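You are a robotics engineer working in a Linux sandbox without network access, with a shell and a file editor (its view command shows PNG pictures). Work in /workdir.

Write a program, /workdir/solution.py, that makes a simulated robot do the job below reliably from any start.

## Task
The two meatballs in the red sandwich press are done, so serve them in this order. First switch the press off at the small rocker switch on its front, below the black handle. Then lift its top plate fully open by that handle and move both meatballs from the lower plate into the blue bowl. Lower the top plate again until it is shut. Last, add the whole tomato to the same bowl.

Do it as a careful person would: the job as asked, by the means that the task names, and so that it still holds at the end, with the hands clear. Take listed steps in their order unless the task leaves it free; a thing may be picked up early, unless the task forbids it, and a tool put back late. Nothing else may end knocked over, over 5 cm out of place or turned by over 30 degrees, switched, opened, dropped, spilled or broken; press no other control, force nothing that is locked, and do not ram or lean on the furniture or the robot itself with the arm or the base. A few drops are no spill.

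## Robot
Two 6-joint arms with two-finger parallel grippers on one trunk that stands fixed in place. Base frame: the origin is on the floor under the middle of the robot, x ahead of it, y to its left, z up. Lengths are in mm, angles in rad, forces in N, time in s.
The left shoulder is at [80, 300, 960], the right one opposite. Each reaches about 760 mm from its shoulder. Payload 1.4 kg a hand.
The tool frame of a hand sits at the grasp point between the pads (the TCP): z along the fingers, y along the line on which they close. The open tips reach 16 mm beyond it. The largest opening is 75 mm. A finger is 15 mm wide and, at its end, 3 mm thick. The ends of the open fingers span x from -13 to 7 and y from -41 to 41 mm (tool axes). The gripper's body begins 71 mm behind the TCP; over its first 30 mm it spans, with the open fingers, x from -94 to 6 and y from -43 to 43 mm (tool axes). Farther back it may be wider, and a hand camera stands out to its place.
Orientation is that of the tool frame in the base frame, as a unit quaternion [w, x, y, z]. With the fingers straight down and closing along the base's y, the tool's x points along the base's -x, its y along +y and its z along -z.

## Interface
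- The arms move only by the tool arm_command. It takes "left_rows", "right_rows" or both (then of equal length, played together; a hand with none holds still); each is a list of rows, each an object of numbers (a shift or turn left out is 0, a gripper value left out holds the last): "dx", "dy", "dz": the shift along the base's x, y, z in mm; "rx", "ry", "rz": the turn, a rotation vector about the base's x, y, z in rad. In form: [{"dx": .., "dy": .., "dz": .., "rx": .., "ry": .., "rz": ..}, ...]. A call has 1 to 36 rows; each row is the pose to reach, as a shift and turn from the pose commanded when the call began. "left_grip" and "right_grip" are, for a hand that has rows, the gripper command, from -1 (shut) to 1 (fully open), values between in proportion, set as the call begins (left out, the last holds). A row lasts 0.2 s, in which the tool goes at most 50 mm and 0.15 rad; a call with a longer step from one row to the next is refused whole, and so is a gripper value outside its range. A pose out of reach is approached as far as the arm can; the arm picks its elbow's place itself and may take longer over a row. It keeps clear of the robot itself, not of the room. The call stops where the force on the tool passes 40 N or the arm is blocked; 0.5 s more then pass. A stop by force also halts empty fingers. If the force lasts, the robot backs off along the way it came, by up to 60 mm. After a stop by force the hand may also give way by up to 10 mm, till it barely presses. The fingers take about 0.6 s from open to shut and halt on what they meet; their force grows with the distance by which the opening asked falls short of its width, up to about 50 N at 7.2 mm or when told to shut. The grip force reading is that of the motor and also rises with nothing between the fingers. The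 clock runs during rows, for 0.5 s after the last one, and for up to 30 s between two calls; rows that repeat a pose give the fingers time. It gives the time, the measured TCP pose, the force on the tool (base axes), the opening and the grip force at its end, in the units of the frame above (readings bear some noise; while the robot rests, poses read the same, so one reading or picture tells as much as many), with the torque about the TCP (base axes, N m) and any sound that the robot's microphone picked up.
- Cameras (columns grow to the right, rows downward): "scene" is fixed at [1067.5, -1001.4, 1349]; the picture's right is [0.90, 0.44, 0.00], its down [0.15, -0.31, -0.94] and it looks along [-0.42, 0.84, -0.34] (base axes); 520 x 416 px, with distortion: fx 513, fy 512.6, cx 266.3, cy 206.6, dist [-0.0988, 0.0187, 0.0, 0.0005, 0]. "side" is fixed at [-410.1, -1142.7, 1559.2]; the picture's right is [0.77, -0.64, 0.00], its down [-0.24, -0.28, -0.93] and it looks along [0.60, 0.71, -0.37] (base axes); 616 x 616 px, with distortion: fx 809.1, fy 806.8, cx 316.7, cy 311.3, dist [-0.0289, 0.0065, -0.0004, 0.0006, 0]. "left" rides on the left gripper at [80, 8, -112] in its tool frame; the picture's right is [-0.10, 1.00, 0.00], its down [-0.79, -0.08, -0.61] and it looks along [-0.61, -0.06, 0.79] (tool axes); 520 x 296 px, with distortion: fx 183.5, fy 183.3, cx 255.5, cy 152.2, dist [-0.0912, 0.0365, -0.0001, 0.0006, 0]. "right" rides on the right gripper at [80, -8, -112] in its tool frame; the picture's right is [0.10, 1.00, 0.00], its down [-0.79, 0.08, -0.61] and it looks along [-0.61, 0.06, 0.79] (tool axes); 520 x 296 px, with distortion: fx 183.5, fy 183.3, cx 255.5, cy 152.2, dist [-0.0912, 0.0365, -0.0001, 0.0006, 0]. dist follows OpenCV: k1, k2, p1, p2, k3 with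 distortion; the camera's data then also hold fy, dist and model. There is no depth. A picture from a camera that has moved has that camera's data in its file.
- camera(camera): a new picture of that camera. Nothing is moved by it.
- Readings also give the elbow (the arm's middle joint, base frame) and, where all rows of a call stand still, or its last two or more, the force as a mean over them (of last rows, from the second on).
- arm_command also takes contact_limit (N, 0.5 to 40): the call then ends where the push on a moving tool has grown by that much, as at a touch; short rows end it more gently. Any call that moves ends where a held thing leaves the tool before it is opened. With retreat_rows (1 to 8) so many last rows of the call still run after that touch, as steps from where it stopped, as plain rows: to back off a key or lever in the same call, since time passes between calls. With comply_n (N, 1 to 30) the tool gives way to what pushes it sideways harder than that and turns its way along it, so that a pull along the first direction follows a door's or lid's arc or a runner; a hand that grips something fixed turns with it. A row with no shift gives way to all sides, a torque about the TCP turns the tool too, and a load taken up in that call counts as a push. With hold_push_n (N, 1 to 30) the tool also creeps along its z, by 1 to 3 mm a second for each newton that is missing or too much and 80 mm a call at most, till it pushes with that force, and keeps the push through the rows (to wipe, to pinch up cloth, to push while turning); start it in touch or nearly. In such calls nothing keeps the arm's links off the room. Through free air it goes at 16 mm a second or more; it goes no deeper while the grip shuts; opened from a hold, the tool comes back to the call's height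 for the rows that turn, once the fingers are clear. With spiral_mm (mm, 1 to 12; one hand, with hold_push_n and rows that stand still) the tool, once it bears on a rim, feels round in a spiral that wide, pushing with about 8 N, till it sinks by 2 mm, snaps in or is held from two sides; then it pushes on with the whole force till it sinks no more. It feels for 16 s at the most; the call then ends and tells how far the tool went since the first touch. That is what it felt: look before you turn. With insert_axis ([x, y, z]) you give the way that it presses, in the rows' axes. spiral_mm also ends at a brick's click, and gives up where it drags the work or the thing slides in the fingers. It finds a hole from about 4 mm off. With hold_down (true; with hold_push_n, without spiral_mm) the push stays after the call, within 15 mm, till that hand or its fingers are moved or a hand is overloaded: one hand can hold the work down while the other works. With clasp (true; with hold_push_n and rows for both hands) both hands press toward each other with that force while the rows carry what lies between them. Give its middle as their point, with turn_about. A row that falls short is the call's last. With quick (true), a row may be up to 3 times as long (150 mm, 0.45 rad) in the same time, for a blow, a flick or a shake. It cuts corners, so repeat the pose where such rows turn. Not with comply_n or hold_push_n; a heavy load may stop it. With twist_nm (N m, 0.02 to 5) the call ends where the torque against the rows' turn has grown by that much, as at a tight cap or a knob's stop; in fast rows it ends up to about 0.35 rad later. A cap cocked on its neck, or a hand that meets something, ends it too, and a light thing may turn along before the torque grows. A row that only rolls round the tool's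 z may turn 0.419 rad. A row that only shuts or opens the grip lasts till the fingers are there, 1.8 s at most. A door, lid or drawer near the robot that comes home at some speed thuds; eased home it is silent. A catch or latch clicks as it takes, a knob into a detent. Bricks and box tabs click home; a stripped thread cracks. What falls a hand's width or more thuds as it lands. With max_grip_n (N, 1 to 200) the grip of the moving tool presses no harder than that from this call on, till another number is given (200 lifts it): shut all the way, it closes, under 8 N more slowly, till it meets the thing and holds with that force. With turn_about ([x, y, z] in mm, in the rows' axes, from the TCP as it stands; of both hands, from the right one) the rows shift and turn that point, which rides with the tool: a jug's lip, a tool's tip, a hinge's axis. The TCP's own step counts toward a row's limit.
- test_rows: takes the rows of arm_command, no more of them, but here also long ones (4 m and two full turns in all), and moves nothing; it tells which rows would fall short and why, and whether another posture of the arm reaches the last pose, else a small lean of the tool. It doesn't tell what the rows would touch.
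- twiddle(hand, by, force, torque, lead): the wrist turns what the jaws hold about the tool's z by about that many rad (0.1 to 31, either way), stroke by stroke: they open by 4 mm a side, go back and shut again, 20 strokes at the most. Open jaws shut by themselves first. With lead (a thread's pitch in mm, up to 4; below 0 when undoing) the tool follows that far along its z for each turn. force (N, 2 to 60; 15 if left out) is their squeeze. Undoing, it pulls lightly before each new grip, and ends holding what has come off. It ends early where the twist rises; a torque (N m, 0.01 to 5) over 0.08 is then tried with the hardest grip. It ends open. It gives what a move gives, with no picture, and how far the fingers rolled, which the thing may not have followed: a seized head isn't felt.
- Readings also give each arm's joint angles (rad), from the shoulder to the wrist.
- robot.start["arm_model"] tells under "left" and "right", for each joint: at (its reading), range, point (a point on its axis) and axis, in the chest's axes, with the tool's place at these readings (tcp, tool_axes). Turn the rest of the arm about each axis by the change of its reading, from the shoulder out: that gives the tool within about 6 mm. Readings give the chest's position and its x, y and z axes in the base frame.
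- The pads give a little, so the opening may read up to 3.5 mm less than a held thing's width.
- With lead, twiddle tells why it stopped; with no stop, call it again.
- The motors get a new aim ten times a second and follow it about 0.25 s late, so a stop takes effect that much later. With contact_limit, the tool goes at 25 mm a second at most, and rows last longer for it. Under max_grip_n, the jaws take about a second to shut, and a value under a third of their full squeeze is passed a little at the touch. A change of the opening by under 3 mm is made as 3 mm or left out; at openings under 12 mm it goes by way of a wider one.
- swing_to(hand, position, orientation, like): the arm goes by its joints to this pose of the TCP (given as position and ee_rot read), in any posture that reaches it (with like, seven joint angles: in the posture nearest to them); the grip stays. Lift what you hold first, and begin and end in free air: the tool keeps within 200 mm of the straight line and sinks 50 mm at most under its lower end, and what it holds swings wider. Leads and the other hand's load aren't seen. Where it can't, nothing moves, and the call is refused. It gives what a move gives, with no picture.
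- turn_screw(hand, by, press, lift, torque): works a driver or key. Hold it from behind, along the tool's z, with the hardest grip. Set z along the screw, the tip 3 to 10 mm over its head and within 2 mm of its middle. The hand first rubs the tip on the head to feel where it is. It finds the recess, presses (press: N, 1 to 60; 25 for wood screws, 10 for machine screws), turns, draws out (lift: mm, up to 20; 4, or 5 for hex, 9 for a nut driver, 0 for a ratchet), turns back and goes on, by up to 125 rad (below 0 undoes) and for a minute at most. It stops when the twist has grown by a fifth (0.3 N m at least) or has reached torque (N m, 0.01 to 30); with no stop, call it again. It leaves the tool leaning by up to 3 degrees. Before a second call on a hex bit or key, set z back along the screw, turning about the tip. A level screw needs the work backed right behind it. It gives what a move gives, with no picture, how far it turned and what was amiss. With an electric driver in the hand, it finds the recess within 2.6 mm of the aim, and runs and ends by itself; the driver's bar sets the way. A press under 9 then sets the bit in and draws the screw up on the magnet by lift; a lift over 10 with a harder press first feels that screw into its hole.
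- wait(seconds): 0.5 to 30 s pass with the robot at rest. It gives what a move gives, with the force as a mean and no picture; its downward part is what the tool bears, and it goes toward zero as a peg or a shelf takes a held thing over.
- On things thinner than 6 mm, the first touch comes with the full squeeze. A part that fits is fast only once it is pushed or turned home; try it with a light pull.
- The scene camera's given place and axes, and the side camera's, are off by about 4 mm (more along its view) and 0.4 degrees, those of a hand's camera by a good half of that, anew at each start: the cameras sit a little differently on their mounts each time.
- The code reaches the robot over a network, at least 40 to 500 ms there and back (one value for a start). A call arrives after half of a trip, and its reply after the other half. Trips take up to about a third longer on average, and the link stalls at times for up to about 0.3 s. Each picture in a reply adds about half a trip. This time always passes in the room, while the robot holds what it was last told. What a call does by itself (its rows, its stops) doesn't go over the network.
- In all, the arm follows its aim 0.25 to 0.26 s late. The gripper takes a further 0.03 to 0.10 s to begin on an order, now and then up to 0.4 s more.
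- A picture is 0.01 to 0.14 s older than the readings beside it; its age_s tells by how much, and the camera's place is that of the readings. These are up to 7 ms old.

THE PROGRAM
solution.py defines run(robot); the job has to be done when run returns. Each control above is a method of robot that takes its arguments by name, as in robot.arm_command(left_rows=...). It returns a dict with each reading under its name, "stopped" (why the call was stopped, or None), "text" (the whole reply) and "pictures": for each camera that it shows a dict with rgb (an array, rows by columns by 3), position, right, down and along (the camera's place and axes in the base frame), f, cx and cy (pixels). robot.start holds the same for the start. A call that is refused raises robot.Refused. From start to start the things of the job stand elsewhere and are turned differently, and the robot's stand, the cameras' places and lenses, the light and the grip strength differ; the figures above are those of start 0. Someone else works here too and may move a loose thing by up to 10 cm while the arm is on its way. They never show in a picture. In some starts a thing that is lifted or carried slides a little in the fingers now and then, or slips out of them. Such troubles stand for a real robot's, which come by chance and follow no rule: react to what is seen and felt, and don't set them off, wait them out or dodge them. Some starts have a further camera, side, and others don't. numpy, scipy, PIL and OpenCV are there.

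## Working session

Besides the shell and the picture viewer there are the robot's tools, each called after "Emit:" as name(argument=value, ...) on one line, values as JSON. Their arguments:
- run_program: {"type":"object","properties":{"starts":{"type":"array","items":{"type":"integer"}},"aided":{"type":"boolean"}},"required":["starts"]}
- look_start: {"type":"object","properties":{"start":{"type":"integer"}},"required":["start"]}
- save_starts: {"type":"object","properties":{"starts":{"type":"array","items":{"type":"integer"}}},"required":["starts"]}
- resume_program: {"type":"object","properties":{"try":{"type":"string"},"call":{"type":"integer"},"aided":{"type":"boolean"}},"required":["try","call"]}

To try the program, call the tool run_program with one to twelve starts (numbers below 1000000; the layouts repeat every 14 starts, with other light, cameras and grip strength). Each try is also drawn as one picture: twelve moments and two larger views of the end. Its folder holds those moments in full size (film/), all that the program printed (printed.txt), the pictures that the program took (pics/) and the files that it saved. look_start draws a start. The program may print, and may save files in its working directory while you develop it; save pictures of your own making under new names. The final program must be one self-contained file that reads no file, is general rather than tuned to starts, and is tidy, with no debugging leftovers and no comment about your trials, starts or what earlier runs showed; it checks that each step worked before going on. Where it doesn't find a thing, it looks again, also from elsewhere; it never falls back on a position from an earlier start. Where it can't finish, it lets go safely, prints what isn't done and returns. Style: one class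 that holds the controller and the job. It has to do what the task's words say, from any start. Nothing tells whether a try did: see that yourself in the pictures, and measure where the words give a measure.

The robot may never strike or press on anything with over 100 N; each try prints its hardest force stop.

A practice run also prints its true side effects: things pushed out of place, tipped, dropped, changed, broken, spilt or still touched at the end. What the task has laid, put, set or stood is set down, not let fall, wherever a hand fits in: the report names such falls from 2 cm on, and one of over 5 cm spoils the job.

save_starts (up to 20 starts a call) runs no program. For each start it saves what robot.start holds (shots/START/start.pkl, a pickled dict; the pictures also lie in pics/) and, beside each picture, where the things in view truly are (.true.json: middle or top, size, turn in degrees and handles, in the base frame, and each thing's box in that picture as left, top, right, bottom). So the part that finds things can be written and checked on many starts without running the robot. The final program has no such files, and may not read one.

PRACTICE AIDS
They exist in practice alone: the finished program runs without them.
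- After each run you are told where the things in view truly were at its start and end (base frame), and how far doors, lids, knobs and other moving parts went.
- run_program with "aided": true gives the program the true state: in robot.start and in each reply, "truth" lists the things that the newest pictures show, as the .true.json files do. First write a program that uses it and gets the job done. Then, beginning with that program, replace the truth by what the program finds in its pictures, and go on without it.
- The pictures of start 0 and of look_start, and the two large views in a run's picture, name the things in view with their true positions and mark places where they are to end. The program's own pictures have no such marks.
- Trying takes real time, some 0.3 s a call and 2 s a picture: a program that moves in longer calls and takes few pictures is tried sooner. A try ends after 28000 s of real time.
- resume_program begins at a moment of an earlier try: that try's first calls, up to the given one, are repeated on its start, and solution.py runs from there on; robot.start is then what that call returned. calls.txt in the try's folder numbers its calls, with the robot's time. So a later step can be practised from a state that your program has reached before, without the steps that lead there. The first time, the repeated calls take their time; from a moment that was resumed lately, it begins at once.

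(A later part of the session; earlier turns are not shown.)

```bash
cd /workdir; ls; ls dev runs tools; cat dev/geo.py dev/kin.py
```

```text
dev
pics
runs
shots
solution.py
start0
tools
v
dev:
__pycache__
bowl.py
cal.pkl
cal.py
err.py
fing.py
geo.py
kin.py
lag.py
t1.py
vis.py

runs:
002_start1
003_start10
003_start12
003_start2
003_start3

tools:
list.py
mont.py
sheet.py
import itertools
import numpy as np, cv2
from scipy.spatial.transform import Rotation
from scipy.ndimage import map_coordinates

def unit(v):
    v=np.asarray(v,float); return v/np.maximum(np.linalg.norm(v,axis=-1,keepdims=True),1e-9)
def turn(w): return Rotation.from_rotvec(w).as_matrix()
def turn_of(R): return Rotation.from_matrix(R).as_rotvec()
def frame(R=np.eye(3),p=(0,0,0)):
    T=np.eye(4); T[:3,:3]=R; T[:3,3]=p; return T
def inv(T): return frame(T[:3,:3].T,-T[:3,:3].T@T[:3,3])
def apply(T,p): return np.asarray(p,float)@T[:3,:3].T+T[:3,3]
def cam_frame(pic):
    R=np.column_stack([pic['right'],pic['down'],pic['along']])
    return frame(Rotation.from_matrix(R).as_matrix(),pic['position'])
def read_pose(o,h):
    q=o[h+'_ee_rot']; return frame(Rotation.from_quat([q[1],q[2],q[3],q[0]]).as_matrix(),o[h+'_position'])
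def project(pic,p):
    p=np.asarray(p,float)
    z=np.maximum(p[...,2],1e-3); x=np.clip(p[...,0]/z,-4,4); y=np.clip(p[...,1]/z,-4,4)
    k1,k2,p1,p2,k3=pic.get('dist',np.zeros(5)); r=x*x+y*y; g=1+r*(k1+r*(k2+r*k3))
    return np.stack([pic['f']*(x*g+2*p1*x*y+p2*(r+2*x*x))+pic['cx'],pic.get('fy',pic['f'])*(y*g+p1*(r+2*y*y)+2*p2*x*y)+pic['cy']],-1)
def rays(pic,px):
    px=np.asarray(px,float); f=np.array([pic['f'],pic.get('fy',pic['f'])])
    d=np.concatenate([(px-[pic['cx'],pic['cy']])/f,np.ones(px.shape[:-1]+(1,))],-1)
    for _ in range(25): d[...,:2]+=0.7*(px-project(pic,d))/f
    return unit(d)
def triangulate(C,D):
    A=np.eye(3)-D[:,:,None]*D[:,None,:]
    return np.linalg.solve(A.sum(0),np.einsum('nij,nj->i',A,C))
from geo import *
JOINTS=[0,1,3,4,5,6]
def spin(axis,angle):
    K=np.array([[0,-axis[2],axis[1]],[axis[2],0,-axis[0]],[-axis[1],axis[0],0]])
    return np.eye(3)+np.sin(angle)*K+(1-np.cos(angle))*K@K
def arm_of(start,h):
    m=start['arm_model'][h]; chest=frame(np.array(start['chest axes']).T,start['chest position'])
    arm={'at':np.array(m['at'])[JOINTS],'range':np.array(m['range'])[JOINTS],
         'point':apply(chest,np.array(m['point'])[JOINTS]),'axis':unit(np.array(m['axis'])[JOINTS]@chest[:3,:3].T),
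         'tool':chest@frame(Rotation.from_matrix(np.array(m['tool_axes']).T).as_matrix(),m['tcp'])}
    P,A=arm['point'],arm['axis']
    wrist=triangulate(P[4:],A[4:])
    arm['wrist']=apply(inv(arm['tool']),wrist)
    arm['links']=np.linalg.norm([P[2]-P[1],P[3]-P[2],wrist-P[3]],axis=1)
    arm['jut']=np.linalg.norm((P[1]-P[0])[:2])
    arm['sign']=np.ones(6); arm['zero']=np.zeros(6)
    raw=inverse(arm,arm['tool'])[0]
    arm['sign']=np.sign([(inverse(arm,forward(arm,arm['at']+0.05*e)[0])[0]-raw)@e for e in np.eye(6)])
    arm['zero']=arm['at']-arm['sign']*raw
    return arm
def forward(arm,q):
    T=np.eye(4); P=[];A=[]
    for p,a,d in zip(arm['point'],arm['axis'],q-arm['at']):
        P.append(apply(T,p));A.append(T[:3,:3]@a); R=spin(a,d); T=T@frame(R,p-R@p)
    return T@arm['tool'],np.array(P),np.array(A)
def inverse(arm,T):
    """joint angles and spare reach (mm)"""
    upper,fore,hand=arm['links']; R=T[:3,:3]
    w=apply(T,arm['wrist'])-[*arm['point'][0,:2],arm['point'][1,2]]
    head=np.arctan2(w[1],w[0]); ahead=np.array([np.cos(head),np.sin(head),0]); left=np.array([-ahead[1],ahead[0],0])
    z=R[:,2]; pitch=np.arctan2(-z[2],z@ahead); yaw=np.arcsin(np.clip(z@left,-1,1))
    x=unit(np.cross(left,z)); roll=np.arctan2(-R[:,1]@x,R[:,0]@x)
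    r=np.hypot(w[0],w[1])-arm['jut']-hand*np.cos(pitch); up=w[2]+hand*np.sin(pitch); d=np.hypot(r,up)
    bend=np.arccos(np.clip((d*d-upper**2-fore**2)/(2*upper*fore),-1,1))
    lift=np.arctan2(up,r)+np.arctan2(fore*np.sin(bend),upper+fore*np.cos(bend))
    return arm['zero']+arm['sign']*np.array([head,lift,bend,pitch+lift-bend,yaw,roll]),upper+fore-d
def aim(yaw,pitch,roll=0):
    y,e,r=np.radians([yaw,pitch,roll])
    z=np.array([np.cos(y)*np.cos(e),np.sin(y)*np.cos(e),-np.sin(e)]); side=np.array([-np.sin(y),np.cos(y),0])
    return np.column_stack([np.cross(side,z),side,z])@spin((0,0,1),r)
def feasible(arm,T,spare=6,m=0.08):
    q,s=inverse(arm,T); return s>spare and (q>arm['range'][:,0]+m).all() and (q<arm['range'][:,1]-m).all()
if __name__=='__main__':
    import pickle
    np.set_printoptions(precision=3,suppress=True,linewidth=150)
    L=pickle.load(open('../runs/002_start1/log.pkl','rb'))
    for h,idx in(('right',(1,7,10,16,22,25,31)),('left',(36,40,44,52))):
        arm=arm_of(L[0][2],h);print(arm['sign'],arm['zero'],arm['links'],arm['wrist'])
        for i in idx:
            o=L[i][2];q=np.array(o[h+'_joint angles'])[JOINTS];T=read_pose(o,h);F=forward(arm,q)[0];qq,s=inverse(arm,T)
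            print(i,F[:3,3]-T[:3,3],np.degrees(turn_of(F[:3,:3]@T[:3,:3].T)),qq-q,round(s,1))
```

```bash
cd /workdir; cat dev/vis.py; cat solution.py
```

```text
from geo import *
PRM=dict(bw=150,bf=-131.5,bb=98.5,b0=8,b1=48,br=18, lw=150,lf=-131.5,lb=98.5,l0=76,l1=120,lr=18,
         hv=-183,hz=85,hu=106,hr=10, pw=135,pf=-117,pb=85,p1=62, q0=64, su=110.3,sw=8,sh=11,sv=-137, sb=48,sl=76,lu=88,lz=28,lv=-132)
PRM.update({'bf': -130.6, 'bb': 97.6, 'b0': 8.8, 'b1': 46.4, 'br': 18.4, 'lw': 148.7, 'lf': -130.3, 'lb': 97.4, 'l0': 74.6, 'l1': 118.5, 'lr': 20.3, 'hu': 105.4, 'hr': 10.3, 'pw': 137.9, 'pf': -117.9, 'sb': 45.5, 'sl': 76.1,'hb':24})
HINGE=np.array([0,118.,71.])
def lid_frame(a):
    return frame(p=HINGE)@frame(turn([-a,0,0]))@frame(p=-HINGE)
def box(lo,hi,r,T=np.eye(4)):
    lo,hi=np.array(lo,float),np.array(hi,float)
    return T@frame(p=(lo+hi)/2),np.maximum((hi-lo)/2-r,0),r
def rod(a,b,r,T):
    a,b=np.array(a,float),np.array(b,float); d=b-a
    return T@frame(turn([0,0,np.arctan2(d[1],d[0])]),(a+b)/2),np.array([np.linalg.norm(d)/2,0,0]),r
def press_parts(a,P=PRM):
    L=lid_frame(a); k=P['hb']*0.65
    hu,hv,hz,hr=P['hu'],P['hv'],P['hz'],P['hr']
    parts={'base':box((-P['bw'],P['bf'],P['b0']),(P['bw'],P['bb'],P['b1']),P['br']),
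     'lid':box((-P['lw'],P['lf'],P['l0']),(P['lw'],P['lb'],P['l1']),P['lr'],L),
     'rocker':box((P['su']-P['sw'],P['sv'],28-P['sh']),(P['su']+P['sw'],-125,28+P['sh']),1),
     'plate':box((-P['pw'],P['pf'],P['b1']-4),(P['pw'],P['pb'],P['p1']),1),
     'top plate':box((-P['pw'],P['pf'],P['q0']),(P['pw'],P['pb'],P['l0']+4),1,L),
     'hinge':box((-85,92,38),(85,131,82),4),
     'bar':rod((-hu+k,hv,hz),(hu-k,hv,hz),hr,L)}
    for s in(-1,1):
        parts[f'bend{s}']=rod((s*(hu-k),hv,hz),(s*hu,hv+k,hz),hr,L)
        parts[f'leg{s}']=rod((s*hu,hv+k,hz),(s*hu,-125,hz),hr,L)
    return parts
RED=('base','lid','rocker')
def gap(part,p):
    T,half,r=part; q=np.abs((p-T[:3,3])@T[:3,:3])-half
    return np.linalg.norm(np.maximum(q,0),axis=-1)+np.minimum(q.max(-1),0)-r
def ray_gap(part,C,D,lo,hi):
    T,half,r=part; c=(C-T[:3,3])@T[:3,:3]; d=D@T[:3,:3]
    lo=np.zeros(len(D))+lo;hi=np.zeros(len(D))+hi
    for _ in range(10):
        t=(lo+hi)/2; p=c+d*t[:,None]; e=p-np.clip(p,-half,half); far=(e*d).sum(1)>0
        hi=np.where(far,t,hi); lo=np.where(far,lo,t)
    return np.linalg.norm(e,axis=1)-r
def outline(part,C,step):
    """Points and normals of a rounded box's outline as seen from C."""
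    T,half,r=part; c=(C-T[:3,3])@T[:3,:3]; X=[];N=[]
    for k in range(3):
        if half[k]<1: continue
        i,j=(k+1)%3,(k+2)%3; along=np.linspace(-half[k],half[k],int(2*half[k]/step)+2)
        for si,sj,side in itertools.product((-1,1),repeat=3):
            m=np.array([si*half[i],sj*half[j]]); d=c[[i,j]]-m; l2=d@d
            if l2<=r*r: continue
            n=(r*d+side*np.sqrt(l2-r*r)*np.array([-d[1],d[0]]))/l2
            if n[0]*si<0 or n[1]*sj<0: continue
            x=np.zeros((len(along),3)); x[:,k]=along; x[:,[i,j]]=m+r*n; nn=np.zeros_like(x); nn[:,[i,j]]=n
            X.append(x);N.append(nn)
    if half[2]>0.01 and r>8:
        a=np.linspace(0,2*np.pi,int(6.3*r/step*1.5),endpoint=False)[:,None]
        for s in itertools.product((-1,1),repeat=3):
            m=half*s; d=c-m; l=np.linalg.norm(d); w=d/l; e=unit(np.cross(w,[.1,.2,1]))
            n=w*r/l+np.sqrt(max(1-(r/l)**2,0))*(np.cos(a)*e+np.sin(a)*np.cross(w,e))
            n=n[(n*s>=0).all(1)]; X.append(m+r*n);N.append(n)
    if not X: return np.zeros((0,3)),np.zeros((0,3))
    return apply(T,np.vstack(X)),np.vstack(N)@T[:3,:3].T
def handle_line(P,step):
    hu,hv,hb=P['hu'],P['hv'],P['hb']
    a=np.linspace(0,np.pi/2,7); u=np.arange(step/2,hu-hb-3,step); v=np.arange(hv+hb+step,-138,step)
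    c=np.vstack([np.c_[u,u*0+hv],np.c_[hu-hb+hb*np.sin(a),hv+hb-hb*np.cos(a)],np.c_[v*0+hu,v]])
    t=np.vstack([np.c_[u*0+1,u*0],np.c_[np.cos(a),np.sin(a)],np.c_[v*0,v*0+1]])
    c=np.c_[c,np.full(len(c),P['hz'])];t=np.c_[t,np.zeros(len(t))]
    return np.vstack([c,c*[-1,1,1]]),np.vstack([t,t*[-1,1,1]])
def hgap(P,a,X):
    x=apply(inv(lid_frame(a)),X); q=np.c_[np.abs(x[:,0])-(P['hu']-P['hb']),(P['hv']+P['hb'])-x[:,1]]
    return np.hypot(np.linalg.norm(np.maximum(q,0),axis=1)-P['hb'],x[:,2]-P['hz'])-P['hr']
def contour(a,C,step=7,P=PRM):
    """visible outline points: X, N, kind (0 red,1 dark), on lid"""
    parts=press_parts(a,P); names=list(parts); X=[];N=[];I=[]
    for n in('base','lid'):
        x,nn=outline(parts[n],C,step)
        if n=='lid':
            up=parts[n][0][:3,2]; keep=~((nn@up>0.965)&((nn-up*(nn@up)[:,None])@(C-parts[n][0][:3,3])<0)); x,nn=x[keep],nn[keep]
        X.append(x);N.append(nn);I.append(np.full(len(x),names.index(n)))
    c,t=handle_line(P,step); L=lid_frame(a); c=apply(L,c); t=t@L[:3,:3].T
    d=C-c; d-=t*(d*t).sum(1)[:,None]; l=np.linalg.norm(d,axis=1)[:,None]; r=P['hr']; good=l[:,0]>0.3*np.linalg.norm(C-c,axis=1)
    for sg in(-1,1):
        n=(r*d+sg*np.sqrt(np.maximum(l*l-r*r,0))*np.cross(t,d))/l**2
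        X.append((c+r*n)[good]);N.append(n[good]);I.append(np.full(good.sum(),6))
    X,N,I=np.vstack(X),np.vstack(N),np.concatenate(I)
    dist=np.linalg.norm(X-C,axis=1); ok=np.ones(len(X),bool); red=I<3
    Do=unit(X+N*dist[:,None]*0.006-C); Di=unit(X-N*2.-C)
    for k,n in enumerate(names):
        other=I!=min(k,6)
        ok&=~(other&(ray_gap(parts[n],C,Di,0,dist)<1.))
        ok&=~(other&(ray_gap(parts[n],C,Do,0,dist)<0.))
        ok&=~(other&(red==(n in RED))&(ray_gap(parts[n],C,Do,dist,dist+500)<1.))
    out=[X[ok],N[ok],red[ok],(I>0)[ok],I[ok]]
    for lid,(T,z,up) in enumerate(((np.eye(4),P['sb'],1),(lid_frame(a),P['sl'],-1))):
        cs=np.array([(-P['pw'],P['pf'],z),(P['pw'],P['pf'],z),(P['pw'],P['pb'],z),(-P['pw'],P['pb'],z)])
        for k in (0,1,3):
            A,B=cs[k],cs[(k+1)%4]; n=np.cross(unit(B-A),[0,0,1]); l=np.linalg.norm(B-A)
            x=apply(T,A+unit(B-A)*np.arange(12,l-10,step)[:,None]); n=T[:3,:3]@n; nz=T[:3,2]*up
            view=unit(C-x); good=(view@n>0.25)&(view@nz>0.08)
            side=unit(np.cross(view,T[:3,:3]@(B-A))); side*=np.sign(side@(nz-n))[:,None]
            dist=np.linalg.norm(x-C,axis=1)
            for name in names:
                if name not in (('base','plate'),('lid','top plate'))[lid]:
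                    good&=ray_gap(parts[name],C,-view,0,dist)>3
            for o,v in enumerate((x[good],side[good],np.ones(good.sum(),bool),np.full(good.sum(),bool(lid)),np.full(good.sum(),20+lid*4+k))):
                out[o]=np.concatenate([out[o],v])
    return out
FINGER=np.array([(7,0,16),(-8,0,16),(7,2,16),(-8,2,16),(8,7,-20),(-30,0,-20),(-30,7,-20),(5,23,-49),(10,0,-62),(10,25,-62),(-62,0,-50),(-62,25,-66),(4,26,-70)],float)
BODY=np.array(list(itertools.product((8,-94),(-45,45),(-62,-101))),float)
def hand_mask(pic,mount,width,grow=5):
    m=np.zeros(pic['rgb'].shape[:2],np.uint8); Mi=inv(mount)
    for pts in (BODY,(FINGER+[0,width/2,0]),(FINGER+[0,width/2,0])*[1,-1,1]):
        cv2.fillConvexPoly(m,cv2.convexHull(np.round(project(pic,apply(Mi,pts))).astype(np.int32)),1)
    return cv2.dilate(m,cv2.getStructuringElement(cv2.MORPH_ELLIPSE,(2*grow+1,)*2))>0
def channels(rgb):
    im=rgb.astype(np.float32); r,g,b=im[...,0],im[...,1],im[...,2]
    red=(r-g-0.6*np.abs(g-b))
    return red, im.max(2)
def sample(img,px): return map_coordinates(img,[px[...,1],px[...,0]],order=1,mode='nearest')
def edge_shifts(ch,hidden,px,n2,red,reach):
    """offset along n2 to best edge, and weight"""
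    s=np.arange(-reach-3,reach+3.01,0.5); q=px[:,None]+n2[:,None]*s[:,None]
    R=sample(ch[0],q);V=sample(ch[1],q)
    h,w=hidden.shape
    bad=(sample(hidden.astype(np.float32),q)>0.01)|(q[...,0]<1)|(q[...,1]<1)|(q[...,0]>w-2)|(q[...,1]>h-2)
    f=np.where(red[:,None],R,-V)
    ins=lambda a:(a[:,0:-12]+a[:,2:-10]+a[:,3:-9])/3
    out=lambda a:(a[:,12:]+a[:,10:-2]+a[:,9:-3])/3
    grad=f[:,4:-8]-f[:,8:-4]
    ri,ro,vi,vo=ins(R),out(R),ins(V),out(V)
    good=np.where(red[:,None],(ri>0.25*vi+6)&(ro<0.6*ri),(vi<120)&(vo>1.3*vi+12)&(ri<0.2*vi+10))
    good&=~(bad[:,:-12]|bad[:,12:]|bad[:,6:-6])
    peak=np.zeros_like(good); peak[:,1:-1]=(grad[:,1:-1]>=grad[:,:-2])&(grad[:,1:-1]>grad[:,2:])
    s=s[6:-6]
    score=np.where(good&peak&(grad>6),np.sqrt(np.maximum(grad,0))*np.exp(-0.5*(s/reach)**2),0)
    k=np.clip(score.argmax(1),1,len(s)-2); i=np.arange(len(px))
    a,b,c=grad[i,k-1],grad[i,k],grad[i,k+1]
    off=s[k]+0.25*np.clip((a-c)/np.minimum(a-2*b+c,-1e-6),-1,1)
    return off,score[i,k]>0,~bad[:,len(bad[0])//2]
def measure(pic,ch,hidden,K,a,reach,P=PRM,cont=None):
    """K: camera pose in press frame"""
    C=K[:3,3]; X,N,red,lid,I=cont or contour(a,C,P=P); Ki=inv(K)
    Xc=apply(Ki,X); px=project(pic,Xc); n2=unit(project(pic,apply(Ki,X+0.3*N))-px)
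    off,ok,seen=edge_shifts(ch,hidden,px,n2,red,reach)
    seen&=Xc[:,2]>10; ok&=seen
    return dict(X=X,px=px,n2=n2,off=off,ok=ok,seen=seen,lid=lid,red=red,I=I)
def jac(pic,K,m,a):
    """d(offset)/d(camera turn about its centre, camera shift, lid angle), press axes"""
    X=m['X'];Ki=inv(K); G=np.stack([((project(pic,apply(Ki,X+0.1*e))-m['px'])*m['n2']).sum(1)/0.1 for e in np.eye(3)],1)
    Jw=-np.cross(X-K[:3,3],G); Ja=m['lid']*(G*np.cross([-1,0,0],X-HINGE)).sum(1)
    return np.column_stack([Jw,-G,Ja])
def fit(pic,hidden,K,a,sig=(0.1,20,0.02),reaches=(20,14,10,7,5,4,3,3),P=PRM):
    ch=channels(pic['rgb']); K0=K.copy(); K=K.copy(); a0=a
    W=1/np.array([sig[0]]*3+[sig[1]]*3+[sig[2]])**2
    for reach in reaches:
        m=measure(pic,ch,hidden,K,a,reach,P); ok=m['ok']
        if ok.sum()<15: return K,a,0,m
        J=jac(pic,K,m,a)[ok]; y=m['off'][ok]
        x0=np.r_[turn_of(K[:3,:3]@K0[:3,:3].T),K[:3,3]-K0[:3,3],a-a0]; x=np.zeros(7)
        for c in (1,0.6,0.4,0.25,0.25):
            w=1/(1+((y-J@x)/max(c*reach*0.6,0.6))**2)**2/max(1,reach/3)**2
            x=np.linalg.solve(J.T@(J*w[:,None])+np.diag(W),J.T@(w*y)-W*x0)
        K=frame(turn(x[:3])@K[:3,:3],K[:3,3]+x[3:6]); a+=x[6]
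    m['rms']=np.median(np.abs(y-J@x))*1.48
    return K,a,(np.abs(y-J@x)<1.5).sum()/max(m['seen'].sum(),1),m
def draw(pic,m,sc=3,hidden=None,crop=True):
    im=(255*(pic['rgb'][...,::-1]/255.)**0.7).astype(np.uint8)
    if hidden is not None: im[hidden]=im[hidden]*0.7+np.array([40,0,0])
    im=cv2.resize(im,None,fx=sc,fy=sc,interpolation=cv2.INTER_CUBIC)
    for p,o,n,ok,s in zip(m['px'],m['off'],m['n2'],m['ok'],m['seen']):
        if not s: continue
        q=tuple(int(v) for v in (p+.5)*sc); cv2.circle(im,q,1,(0,255,0) if ok else (255,0,255),-1)
        if ok: cv2.line(im,q,tuple(int(v) for v in (p+n*o+.5)*sc),(0,255,255),1)
    if crop and m['seen'].any():
        p=m['px'][m['seen']]; lo=np.maximum(p.min(0)-12,0).astype(int)*sc; hi=(p.max(0)+12).astype(int)*sc
        im=im[lo[1]:hi[1],lo[0]:hi[0]]
    return im
def press_frame(things):
    t=[t for t in things if t['name']=='sandwich press'][0]
    return frame(turn([0,0,np.radians(t['yaw'])]),[t['centre'][0],t['centre'][1],t['foot_top_z'][0]])
def lid_angle(things): return np.radians([t for t in things if t['name']=='sandwich press plate'][0]['now'])
def mount_of(h):
    s=1 if h=='left' else -1
    R=np.array([[-0.0978*s,-0.7865,-0.6097],[0.9952,-0.0775*s,-0.0596*s],[0,-0.6125,0.7904]])
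    return frame(Rotation.from_matrix(R).as_matrix(),[80,7.5*s,-112])

def find_lamp(pic,hidden,K,a,P=PRM,reach=5):
    X=np.array([P['lu'],P['lv'],P['lz']]); C=K[:3,3]; Xc=apply(inv(K),X); p=project(pic,Xc); d=np.linalg.norm(X-C)
    h,w=hidden.shape; r=int(reach+4)
    if Xc[2]<10 or not(r<p[0]<w-r-1 and r<p[1]<h-r-1) or hidden[int(p[1]),int(p[0])] or (C-X)[1]/d>-0.35: return None
    if min(ray_gap(q,C,unit(X-C)[None],0,d-15)[0] for n,q in press_parts(a,P).items() if n not in('base',))<3: return None
    x,y=int(p[0])-r,int(p[1])-r; g=pic['rgb'][y:y+2*r+2,x:x+2*r+2,1].astype(np.float32)
    t=cv2.morphologyEx(g,cv2.MORPH_TOPHAT,np.ones((9,9),np.uint8)); b=cv2.GaussianBlur(t,(0,0),1)
    j,i=np.unravel_index(b.argmax(),b.shape); Y,Xg=np.mgrid[:g.shape[0],:g.shape[1]]
    wt=np.maximum(t-0.4*t[j,i],0)*(np.hypot(Xg-i,Y-j)<5)
    return np.array([(wt*Xg).sum(),(wt*Y).sum()])/wt.sum()+[x,y],b.max()
import sys; sys.path.insert(0,'/workdir/dev')
import pickle
from kin import *
from vis import *
LOG=[]
class J:
    def __init__(s,r): s.r=r; s.last=r.start; LOG.append(('start',{},r.start)); s.arm={h:arm_of(r.start,h) for h in('left','right')}
    def call(s,name,**k):
        o=getattr(s.r,name)(**k); LOG.append((name,k,o))
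        if 'left_position' in o: s.last=o
        if o.get('stopped'): print(o['stopped'])
        return o
    def move(s,h,T,**k):
        T0=read_pose(s.last,h)
        d=T[:3,3]-T0[:3,3]; w=turn_of(T[:3,:3]@T0[:3,:3].T)
        n=int(max(1,np.ceil(np.linalg.norm(d)/35),np.ceil(np.linalg.norm(w)/0.13)))
        rows=[dict(zip(('dx','dy','dz','rx','ry','rz'),map(float,np.r_[d,w]*(i+1)/n))) for i in range(n)]
        return s.call('arm_command',**{h+'_rows':rows},**k)
def run(robot):
    j=J(robot); rng=np.random.default_rng(int(robot.start['pictures']['scene']['position'][2]*10))
    try:
        PF=press_frame(robot.start['truth'])
        for h in('right','left'):
            home=read_pose(j.last,h); home[2,3]+=100; j.move(h,home)
            n=0
            while n<(26 if h=='right' else 14):
                if h=='right': p=[rng.uniform(0,330),rng.uniform(-300,50),rng.uniform(190,260)]
                else: p=[rng.uniform(-150,0),rng.uniform(-300,-50),rng.uniform(220,330)]
                if p[0]<220 and p[1]>-230: p[2]+=30
                R=aim(rng.uniform(10,70) if h=='right' else rng.uniform(-30,30),rng.uniform(45,90),rng.uniform(-60,60))
                T=frame(R,apply(PF,p))
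                if not feasible(j.arm[h],T,8,0.15): continue
                pic=robot.start['pictures'][h]; K=inv(PF)@T@mount_of(h)
                X=contour(0.14,K[:3,3])[0]; Xc=apply(inv(K),X); px=project(pic,Xc); hid=hand_mask(pic,mount_of(h),75)
                ins=(Xc[:,2]>0)&(px>5).all(1)&(px<[515,290]).all(1); ins[ins]=~hid[px[ins,1].astype(int),px[ins,0].astype(int)]
                if ins.mean()<0.7: continue
                j.move(h,T); j.call('camera',camera=h); n+=1
                if n%5==0: 
                    j.move(h,T); j.call('camera',camera=h)
            j.move(h,home)
    finally:
        pickle.dump(LOG,open('log.pkl','wb'))
```

```bash
cd /workdir; cat dev/fing.py dev/bowl.py dev/lag.py; cat tools/sheet.py tools/mont.py
```

```text
from vis import *
import pickle,glob,sys
np.set_printoptions(precision=2,suppress=True,linewidth=170)
S=[]
for f in sys.argv[1:]:
    L=pickle.load(open(f,'rb'))
    for h in('left','right'):
        ims=[];last=L[0][2]
        for n,k,o in L:
            if 'left_position' in o: last=o
            if n=='camera' and k['camera']==h and last[h+'_grip_width']>74: ims.append(o['pictures'][h]['rgb'].max(2));pic=o['pictures'][h]
        if len(ims)>3: S.append((h,pic,np.percentile(np.array(ims,np.float32),85,axis=0),f))
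def pts(p,h,g=37.5):
    X=[];N=[];t=np.linspace(0,1,7)[:,None]
    for sg in (1,-1):
        for a,b,n in(((7,p[0],12),(7,p[1],-14),(0,1,0)),((7,p[2],-24),(7,p[3],-44),(0,1,0)),((p[4],0,0),(p[5],0,-25),(0,-1,0)),((7,.8,p[6]),(7,1.2,p[6]),(0,0,1))):
            X.append((np.array(a)*(1-t)+np.array(b)*t+[0,g,0])*[1,sg,1]);N.append(np.tile(np.r_[np.array(b,float)-a,n]*[1,sg,1,1,sg,1],(7,1)))
    return np.vstack(X),np.vstack(N)
def meas(par,m,h,pic,im,reach):
    X,T=pts(par,h);M=mount_of(h);M[:3,3]+=m;px=project(pic,apply(inv(M),X));t=unit(project(pic,apply(inv(M),X+.01*T[:,:3]))-px);n=np.c_[-t[:,1],t[:,0]]
    n*=np.sign((n*(project(pic,apply(inv(M),X+T[:,3:]))-px)).sum(1))[:,None]
    off,ok,_=edge_shifts((im*0,im*.7),np.zeros(im.shape,bool),px,n,np.zeros(len(X),bool),reach)
    return px,n,off,ok
from scipy.optimize import least_squares
par=np.array([2.2,6.9,11.2,19.6,-16,-33,15],float);ms=np.zeros((len(S),4))
for reach in(9,5,3,3):
    E=[]
    for (h,pic,im,f),m in zip(S,ms):
        px,n,off,ok=meas(par,m[:3],h,pic,im,reach);E.append((px+n*off[:,None],n,ok))
    def res(z):
        r=[(z[7:].reshape(-1,4)/[6,6,6,1.5]).ravel()]
        for (h,pic,im,f),m,(q,n,ok) in zip(S,z[7:].reshape(-1,4),E):
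            M=mount_of(h);M[:3,3]+=m[:3];r.append((((project(pic,apply(inv(M),pts(z[:7],h)[0]))-q)*n).sum(1)+m[3])[ok])
        return np.concatenate(r)
    o=least_squares(res,np.r_[par,ms.ravel()],loss='soft_l1',f_scale=.5);par=o.x[:7];ms=o.x[7:].reshape(-1,4)
    print(par,np.std(o.fun),np.mean([e[2].mean() for e in E]))
for s,m in zip(S,ms):print(s[3],s[0],m)
from vis import *
import pickle,json
P,V=pickle.load(open('cal.pkl','rb'))
def look(pic,K,c,half,sc=4):
    C=K[:3,3];w=unit(c-C);e=unit(np.cross(w,[0,0,1]));up=np.cross(e,w)
    a,b=np.meshgrid(np.arange(-half,half,1/sc),np.arange(half*.7,-half*.7,-1/sc));X=c+a[...,None]*e+b[...,None]*up
    px=project(pic,apply(inv(K),X)).astype(np.float32);im=cv2.remap(pic['rgb'][...,::-1].copy(),px[...,0],px[...,1],cv2.INTER_CUBIC)
    def pr(X):
        d=X-C;d=d/(d@w)[:,None]*np.linalg.norm(c-C);return np.c_[(d@e+half)*sc,(half*.7-d@up)*sc]
    return im,pr,np.degrees(np.arcsin(-w[2])),np.linalg.norm(c-C)
th=json.load(open('../shots/1/pics/000_scene.true.json'))['things'];T={t['name']:t for t in th};PF=press_frame(th);k=0
for name,half,names,prof in(('blue rice bowl',75,('8right','20right','14right','53left','1scene','1side'),[(27,0),(28,5),(40,14),(49,28),(54,44),(56,56)]),('tomato',50,('2right','41left','37left','1scene','1side','32right'),[(15,0),(28,9),(33,25),(28,42),(15,51)])):
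    c=apply(inv(PF),T[name]['centre'])
    for n in names:
        v=[v for v in V if v['n']==n and '002' in v.get('run','002')][0]
        im,pr,el,d=look(v['pic'],v['K'],c,half,200/half);a=np.linspace(0,6.28,40)
        for r,z in prof:
            for q in pr(np.c_[c[0]+r*np.cos(a),c[1]+r*np.sin(a),a*0+z]): cv2.circle(im,tuple(int(x) for x in q),1,(0,255,0),-1)
        cv2.putText(im,f'{el:.0f} {d:.0f}',(250,20),0,.6,(0,255,255),2);cv2.imwrite(f'../v/c{k}.png',im);k+=1
from kin import *
import pickle,sys
np.set_printoptions(precision=2,suppress=True,linewidth=170)
def gravity(arm,q):
    T,Pn,A=forward(arm,q); w=apply(T,arm['wrist'])
    masses=[(1.4,(Pn[1]+Pn[2])/2,1),(1.0,(Pn[2]+Pn[3])/2,2),(0.5,Pn[3],2),(0.4,w,3),(0.9,apply(T,[-44,0,-110]),5)]
    return np.array([sum(m*9.81e-3*np.cross(c-Pn[j],[0,0,-1])@A[j] for m,c,k in masses if k>=j) for j in range(6)])
for f in sys.argv[1:]:
  L=pickle.load(open(f,'rb'))
  for h in('right','left'):
    arm=arm_of(L[0][2],h);C=arm['tool'].copy();rows=[];qp=arm['at']
    for n,k,o in L:
        if n=='arm_command' and h+'_rows' in k:
            def at(r): return frame(turn([r['rx'],r['ry'],r['rz']])@C[:3,:3],C[:3,3]+[r['dx'],r['dy'],r['dz']])
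            R=k[h+'_rows'];Cp=at(R[-2]) if len(R)>1 else C;C=at(R[-1]);qc,s=inverse(arm,C);q=np.array(o[h+'_joint angles'])[JOINTS]
            rows.append((np.degrees(q-qc),np.degrees(qc-inverse(arm,Cp)[0]),gravity(arm,q),s,read_pose(o,h)[:3,3]-C[:3,3]))
            if f.endswith('12/log.pkl') and h=='right' and len(rows)<16: print('   ',rows[-1][0],rows[-1][1],round(s),rows[-1][4])
    lag,d,g=[np.array([r[i] for r in rows]) for i in range(3)]
    print(f[8:-8],h,'minspare',round(min(r[3] for r in rows),1),'tcp lag mean',np.mean([r[4] for r in rows],0),np.std([r[4] for r in rows],0))
    out=[]
    for j in range(6):
        A=np.c_[np.ones(len(d)),np.tanh(d[:,j]/0.4),g[:,j]];x=np.linalg.lstsq(A,lag[:,j],rcond=1e-4)[0];out.append([*x,np.std(lag[:,j]-A@x)])
    for n,r in zip(('const','fric','grav','res'),np.array(out).T):print('     ',n,r)
import sys,numpy as np,cv2,os
# usage: sheet.py out cols scale rot files...
out=sys.argv[1]; cols=int(sys.argv[2]); sc=float(sys.argv[3]); rot=int(sys.argv[4])
ims=[]
for f in sys.argv[5:]:
    im=cv2.imread(f)
    if rot and im.shape[0]==296: im=im[::-1,::-1]
    im=cv2.resize(im,None,fx=sc,fy=sc,interpolation=cv2.INTER_CUBIC if sc>1 else cv2.INTER_AREA)
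    cv2.putText(im,os.path.basename(f)[:-4],(5,18),0,0.6,(0,255,255),2)
    ims.append(im)
h=max(i.shape[0] for i in ims);w=max(i.shape[1] for i in ims)
rows=(len(ims)+cols-1)//cols
M=np.zeros((rows*h,cols*w,3),np.uint8)
for k,i in enumerate(ims):
    M[k//cols*h:k//cols*h+i.shape[0],k%cols*w:k%cols*w+i.shape[1]]=i
cv2.imwrite(out,M)
import pickle,sys,numpy as np,cv2
cam=sys.argv[1]; out=sys.argv[2]; cols=int(sys.argv[3])
ims=[]
for s in map(int,sys.argv[4:]):
    d=pickle.load(open(f'shots/{s}/start.pkl','rb'))
    if cam not in d['pictures']: continue
    im=d['pictures'][cam]['rgb'][:,:,::-1].copy()
    cv2.putText(im,str(s),(5,25),0,0.9,(0,255,255),2)
    ims.append(im)
h=max(i.shape[0] for i in ims);w=max(i.shape[1] for i in ims)
rows=(len(ims)+cols-1)//cols
M=np.zeros((rows*h,cols*w,3),np.uint8)
for k,i in enumerate(ims):
    M[k//cols*h:k//cols*h+i.shape[0],k%cols*w:k%cols*w+i.shape[1]]=i
cv2.imwrite(out,M)
```

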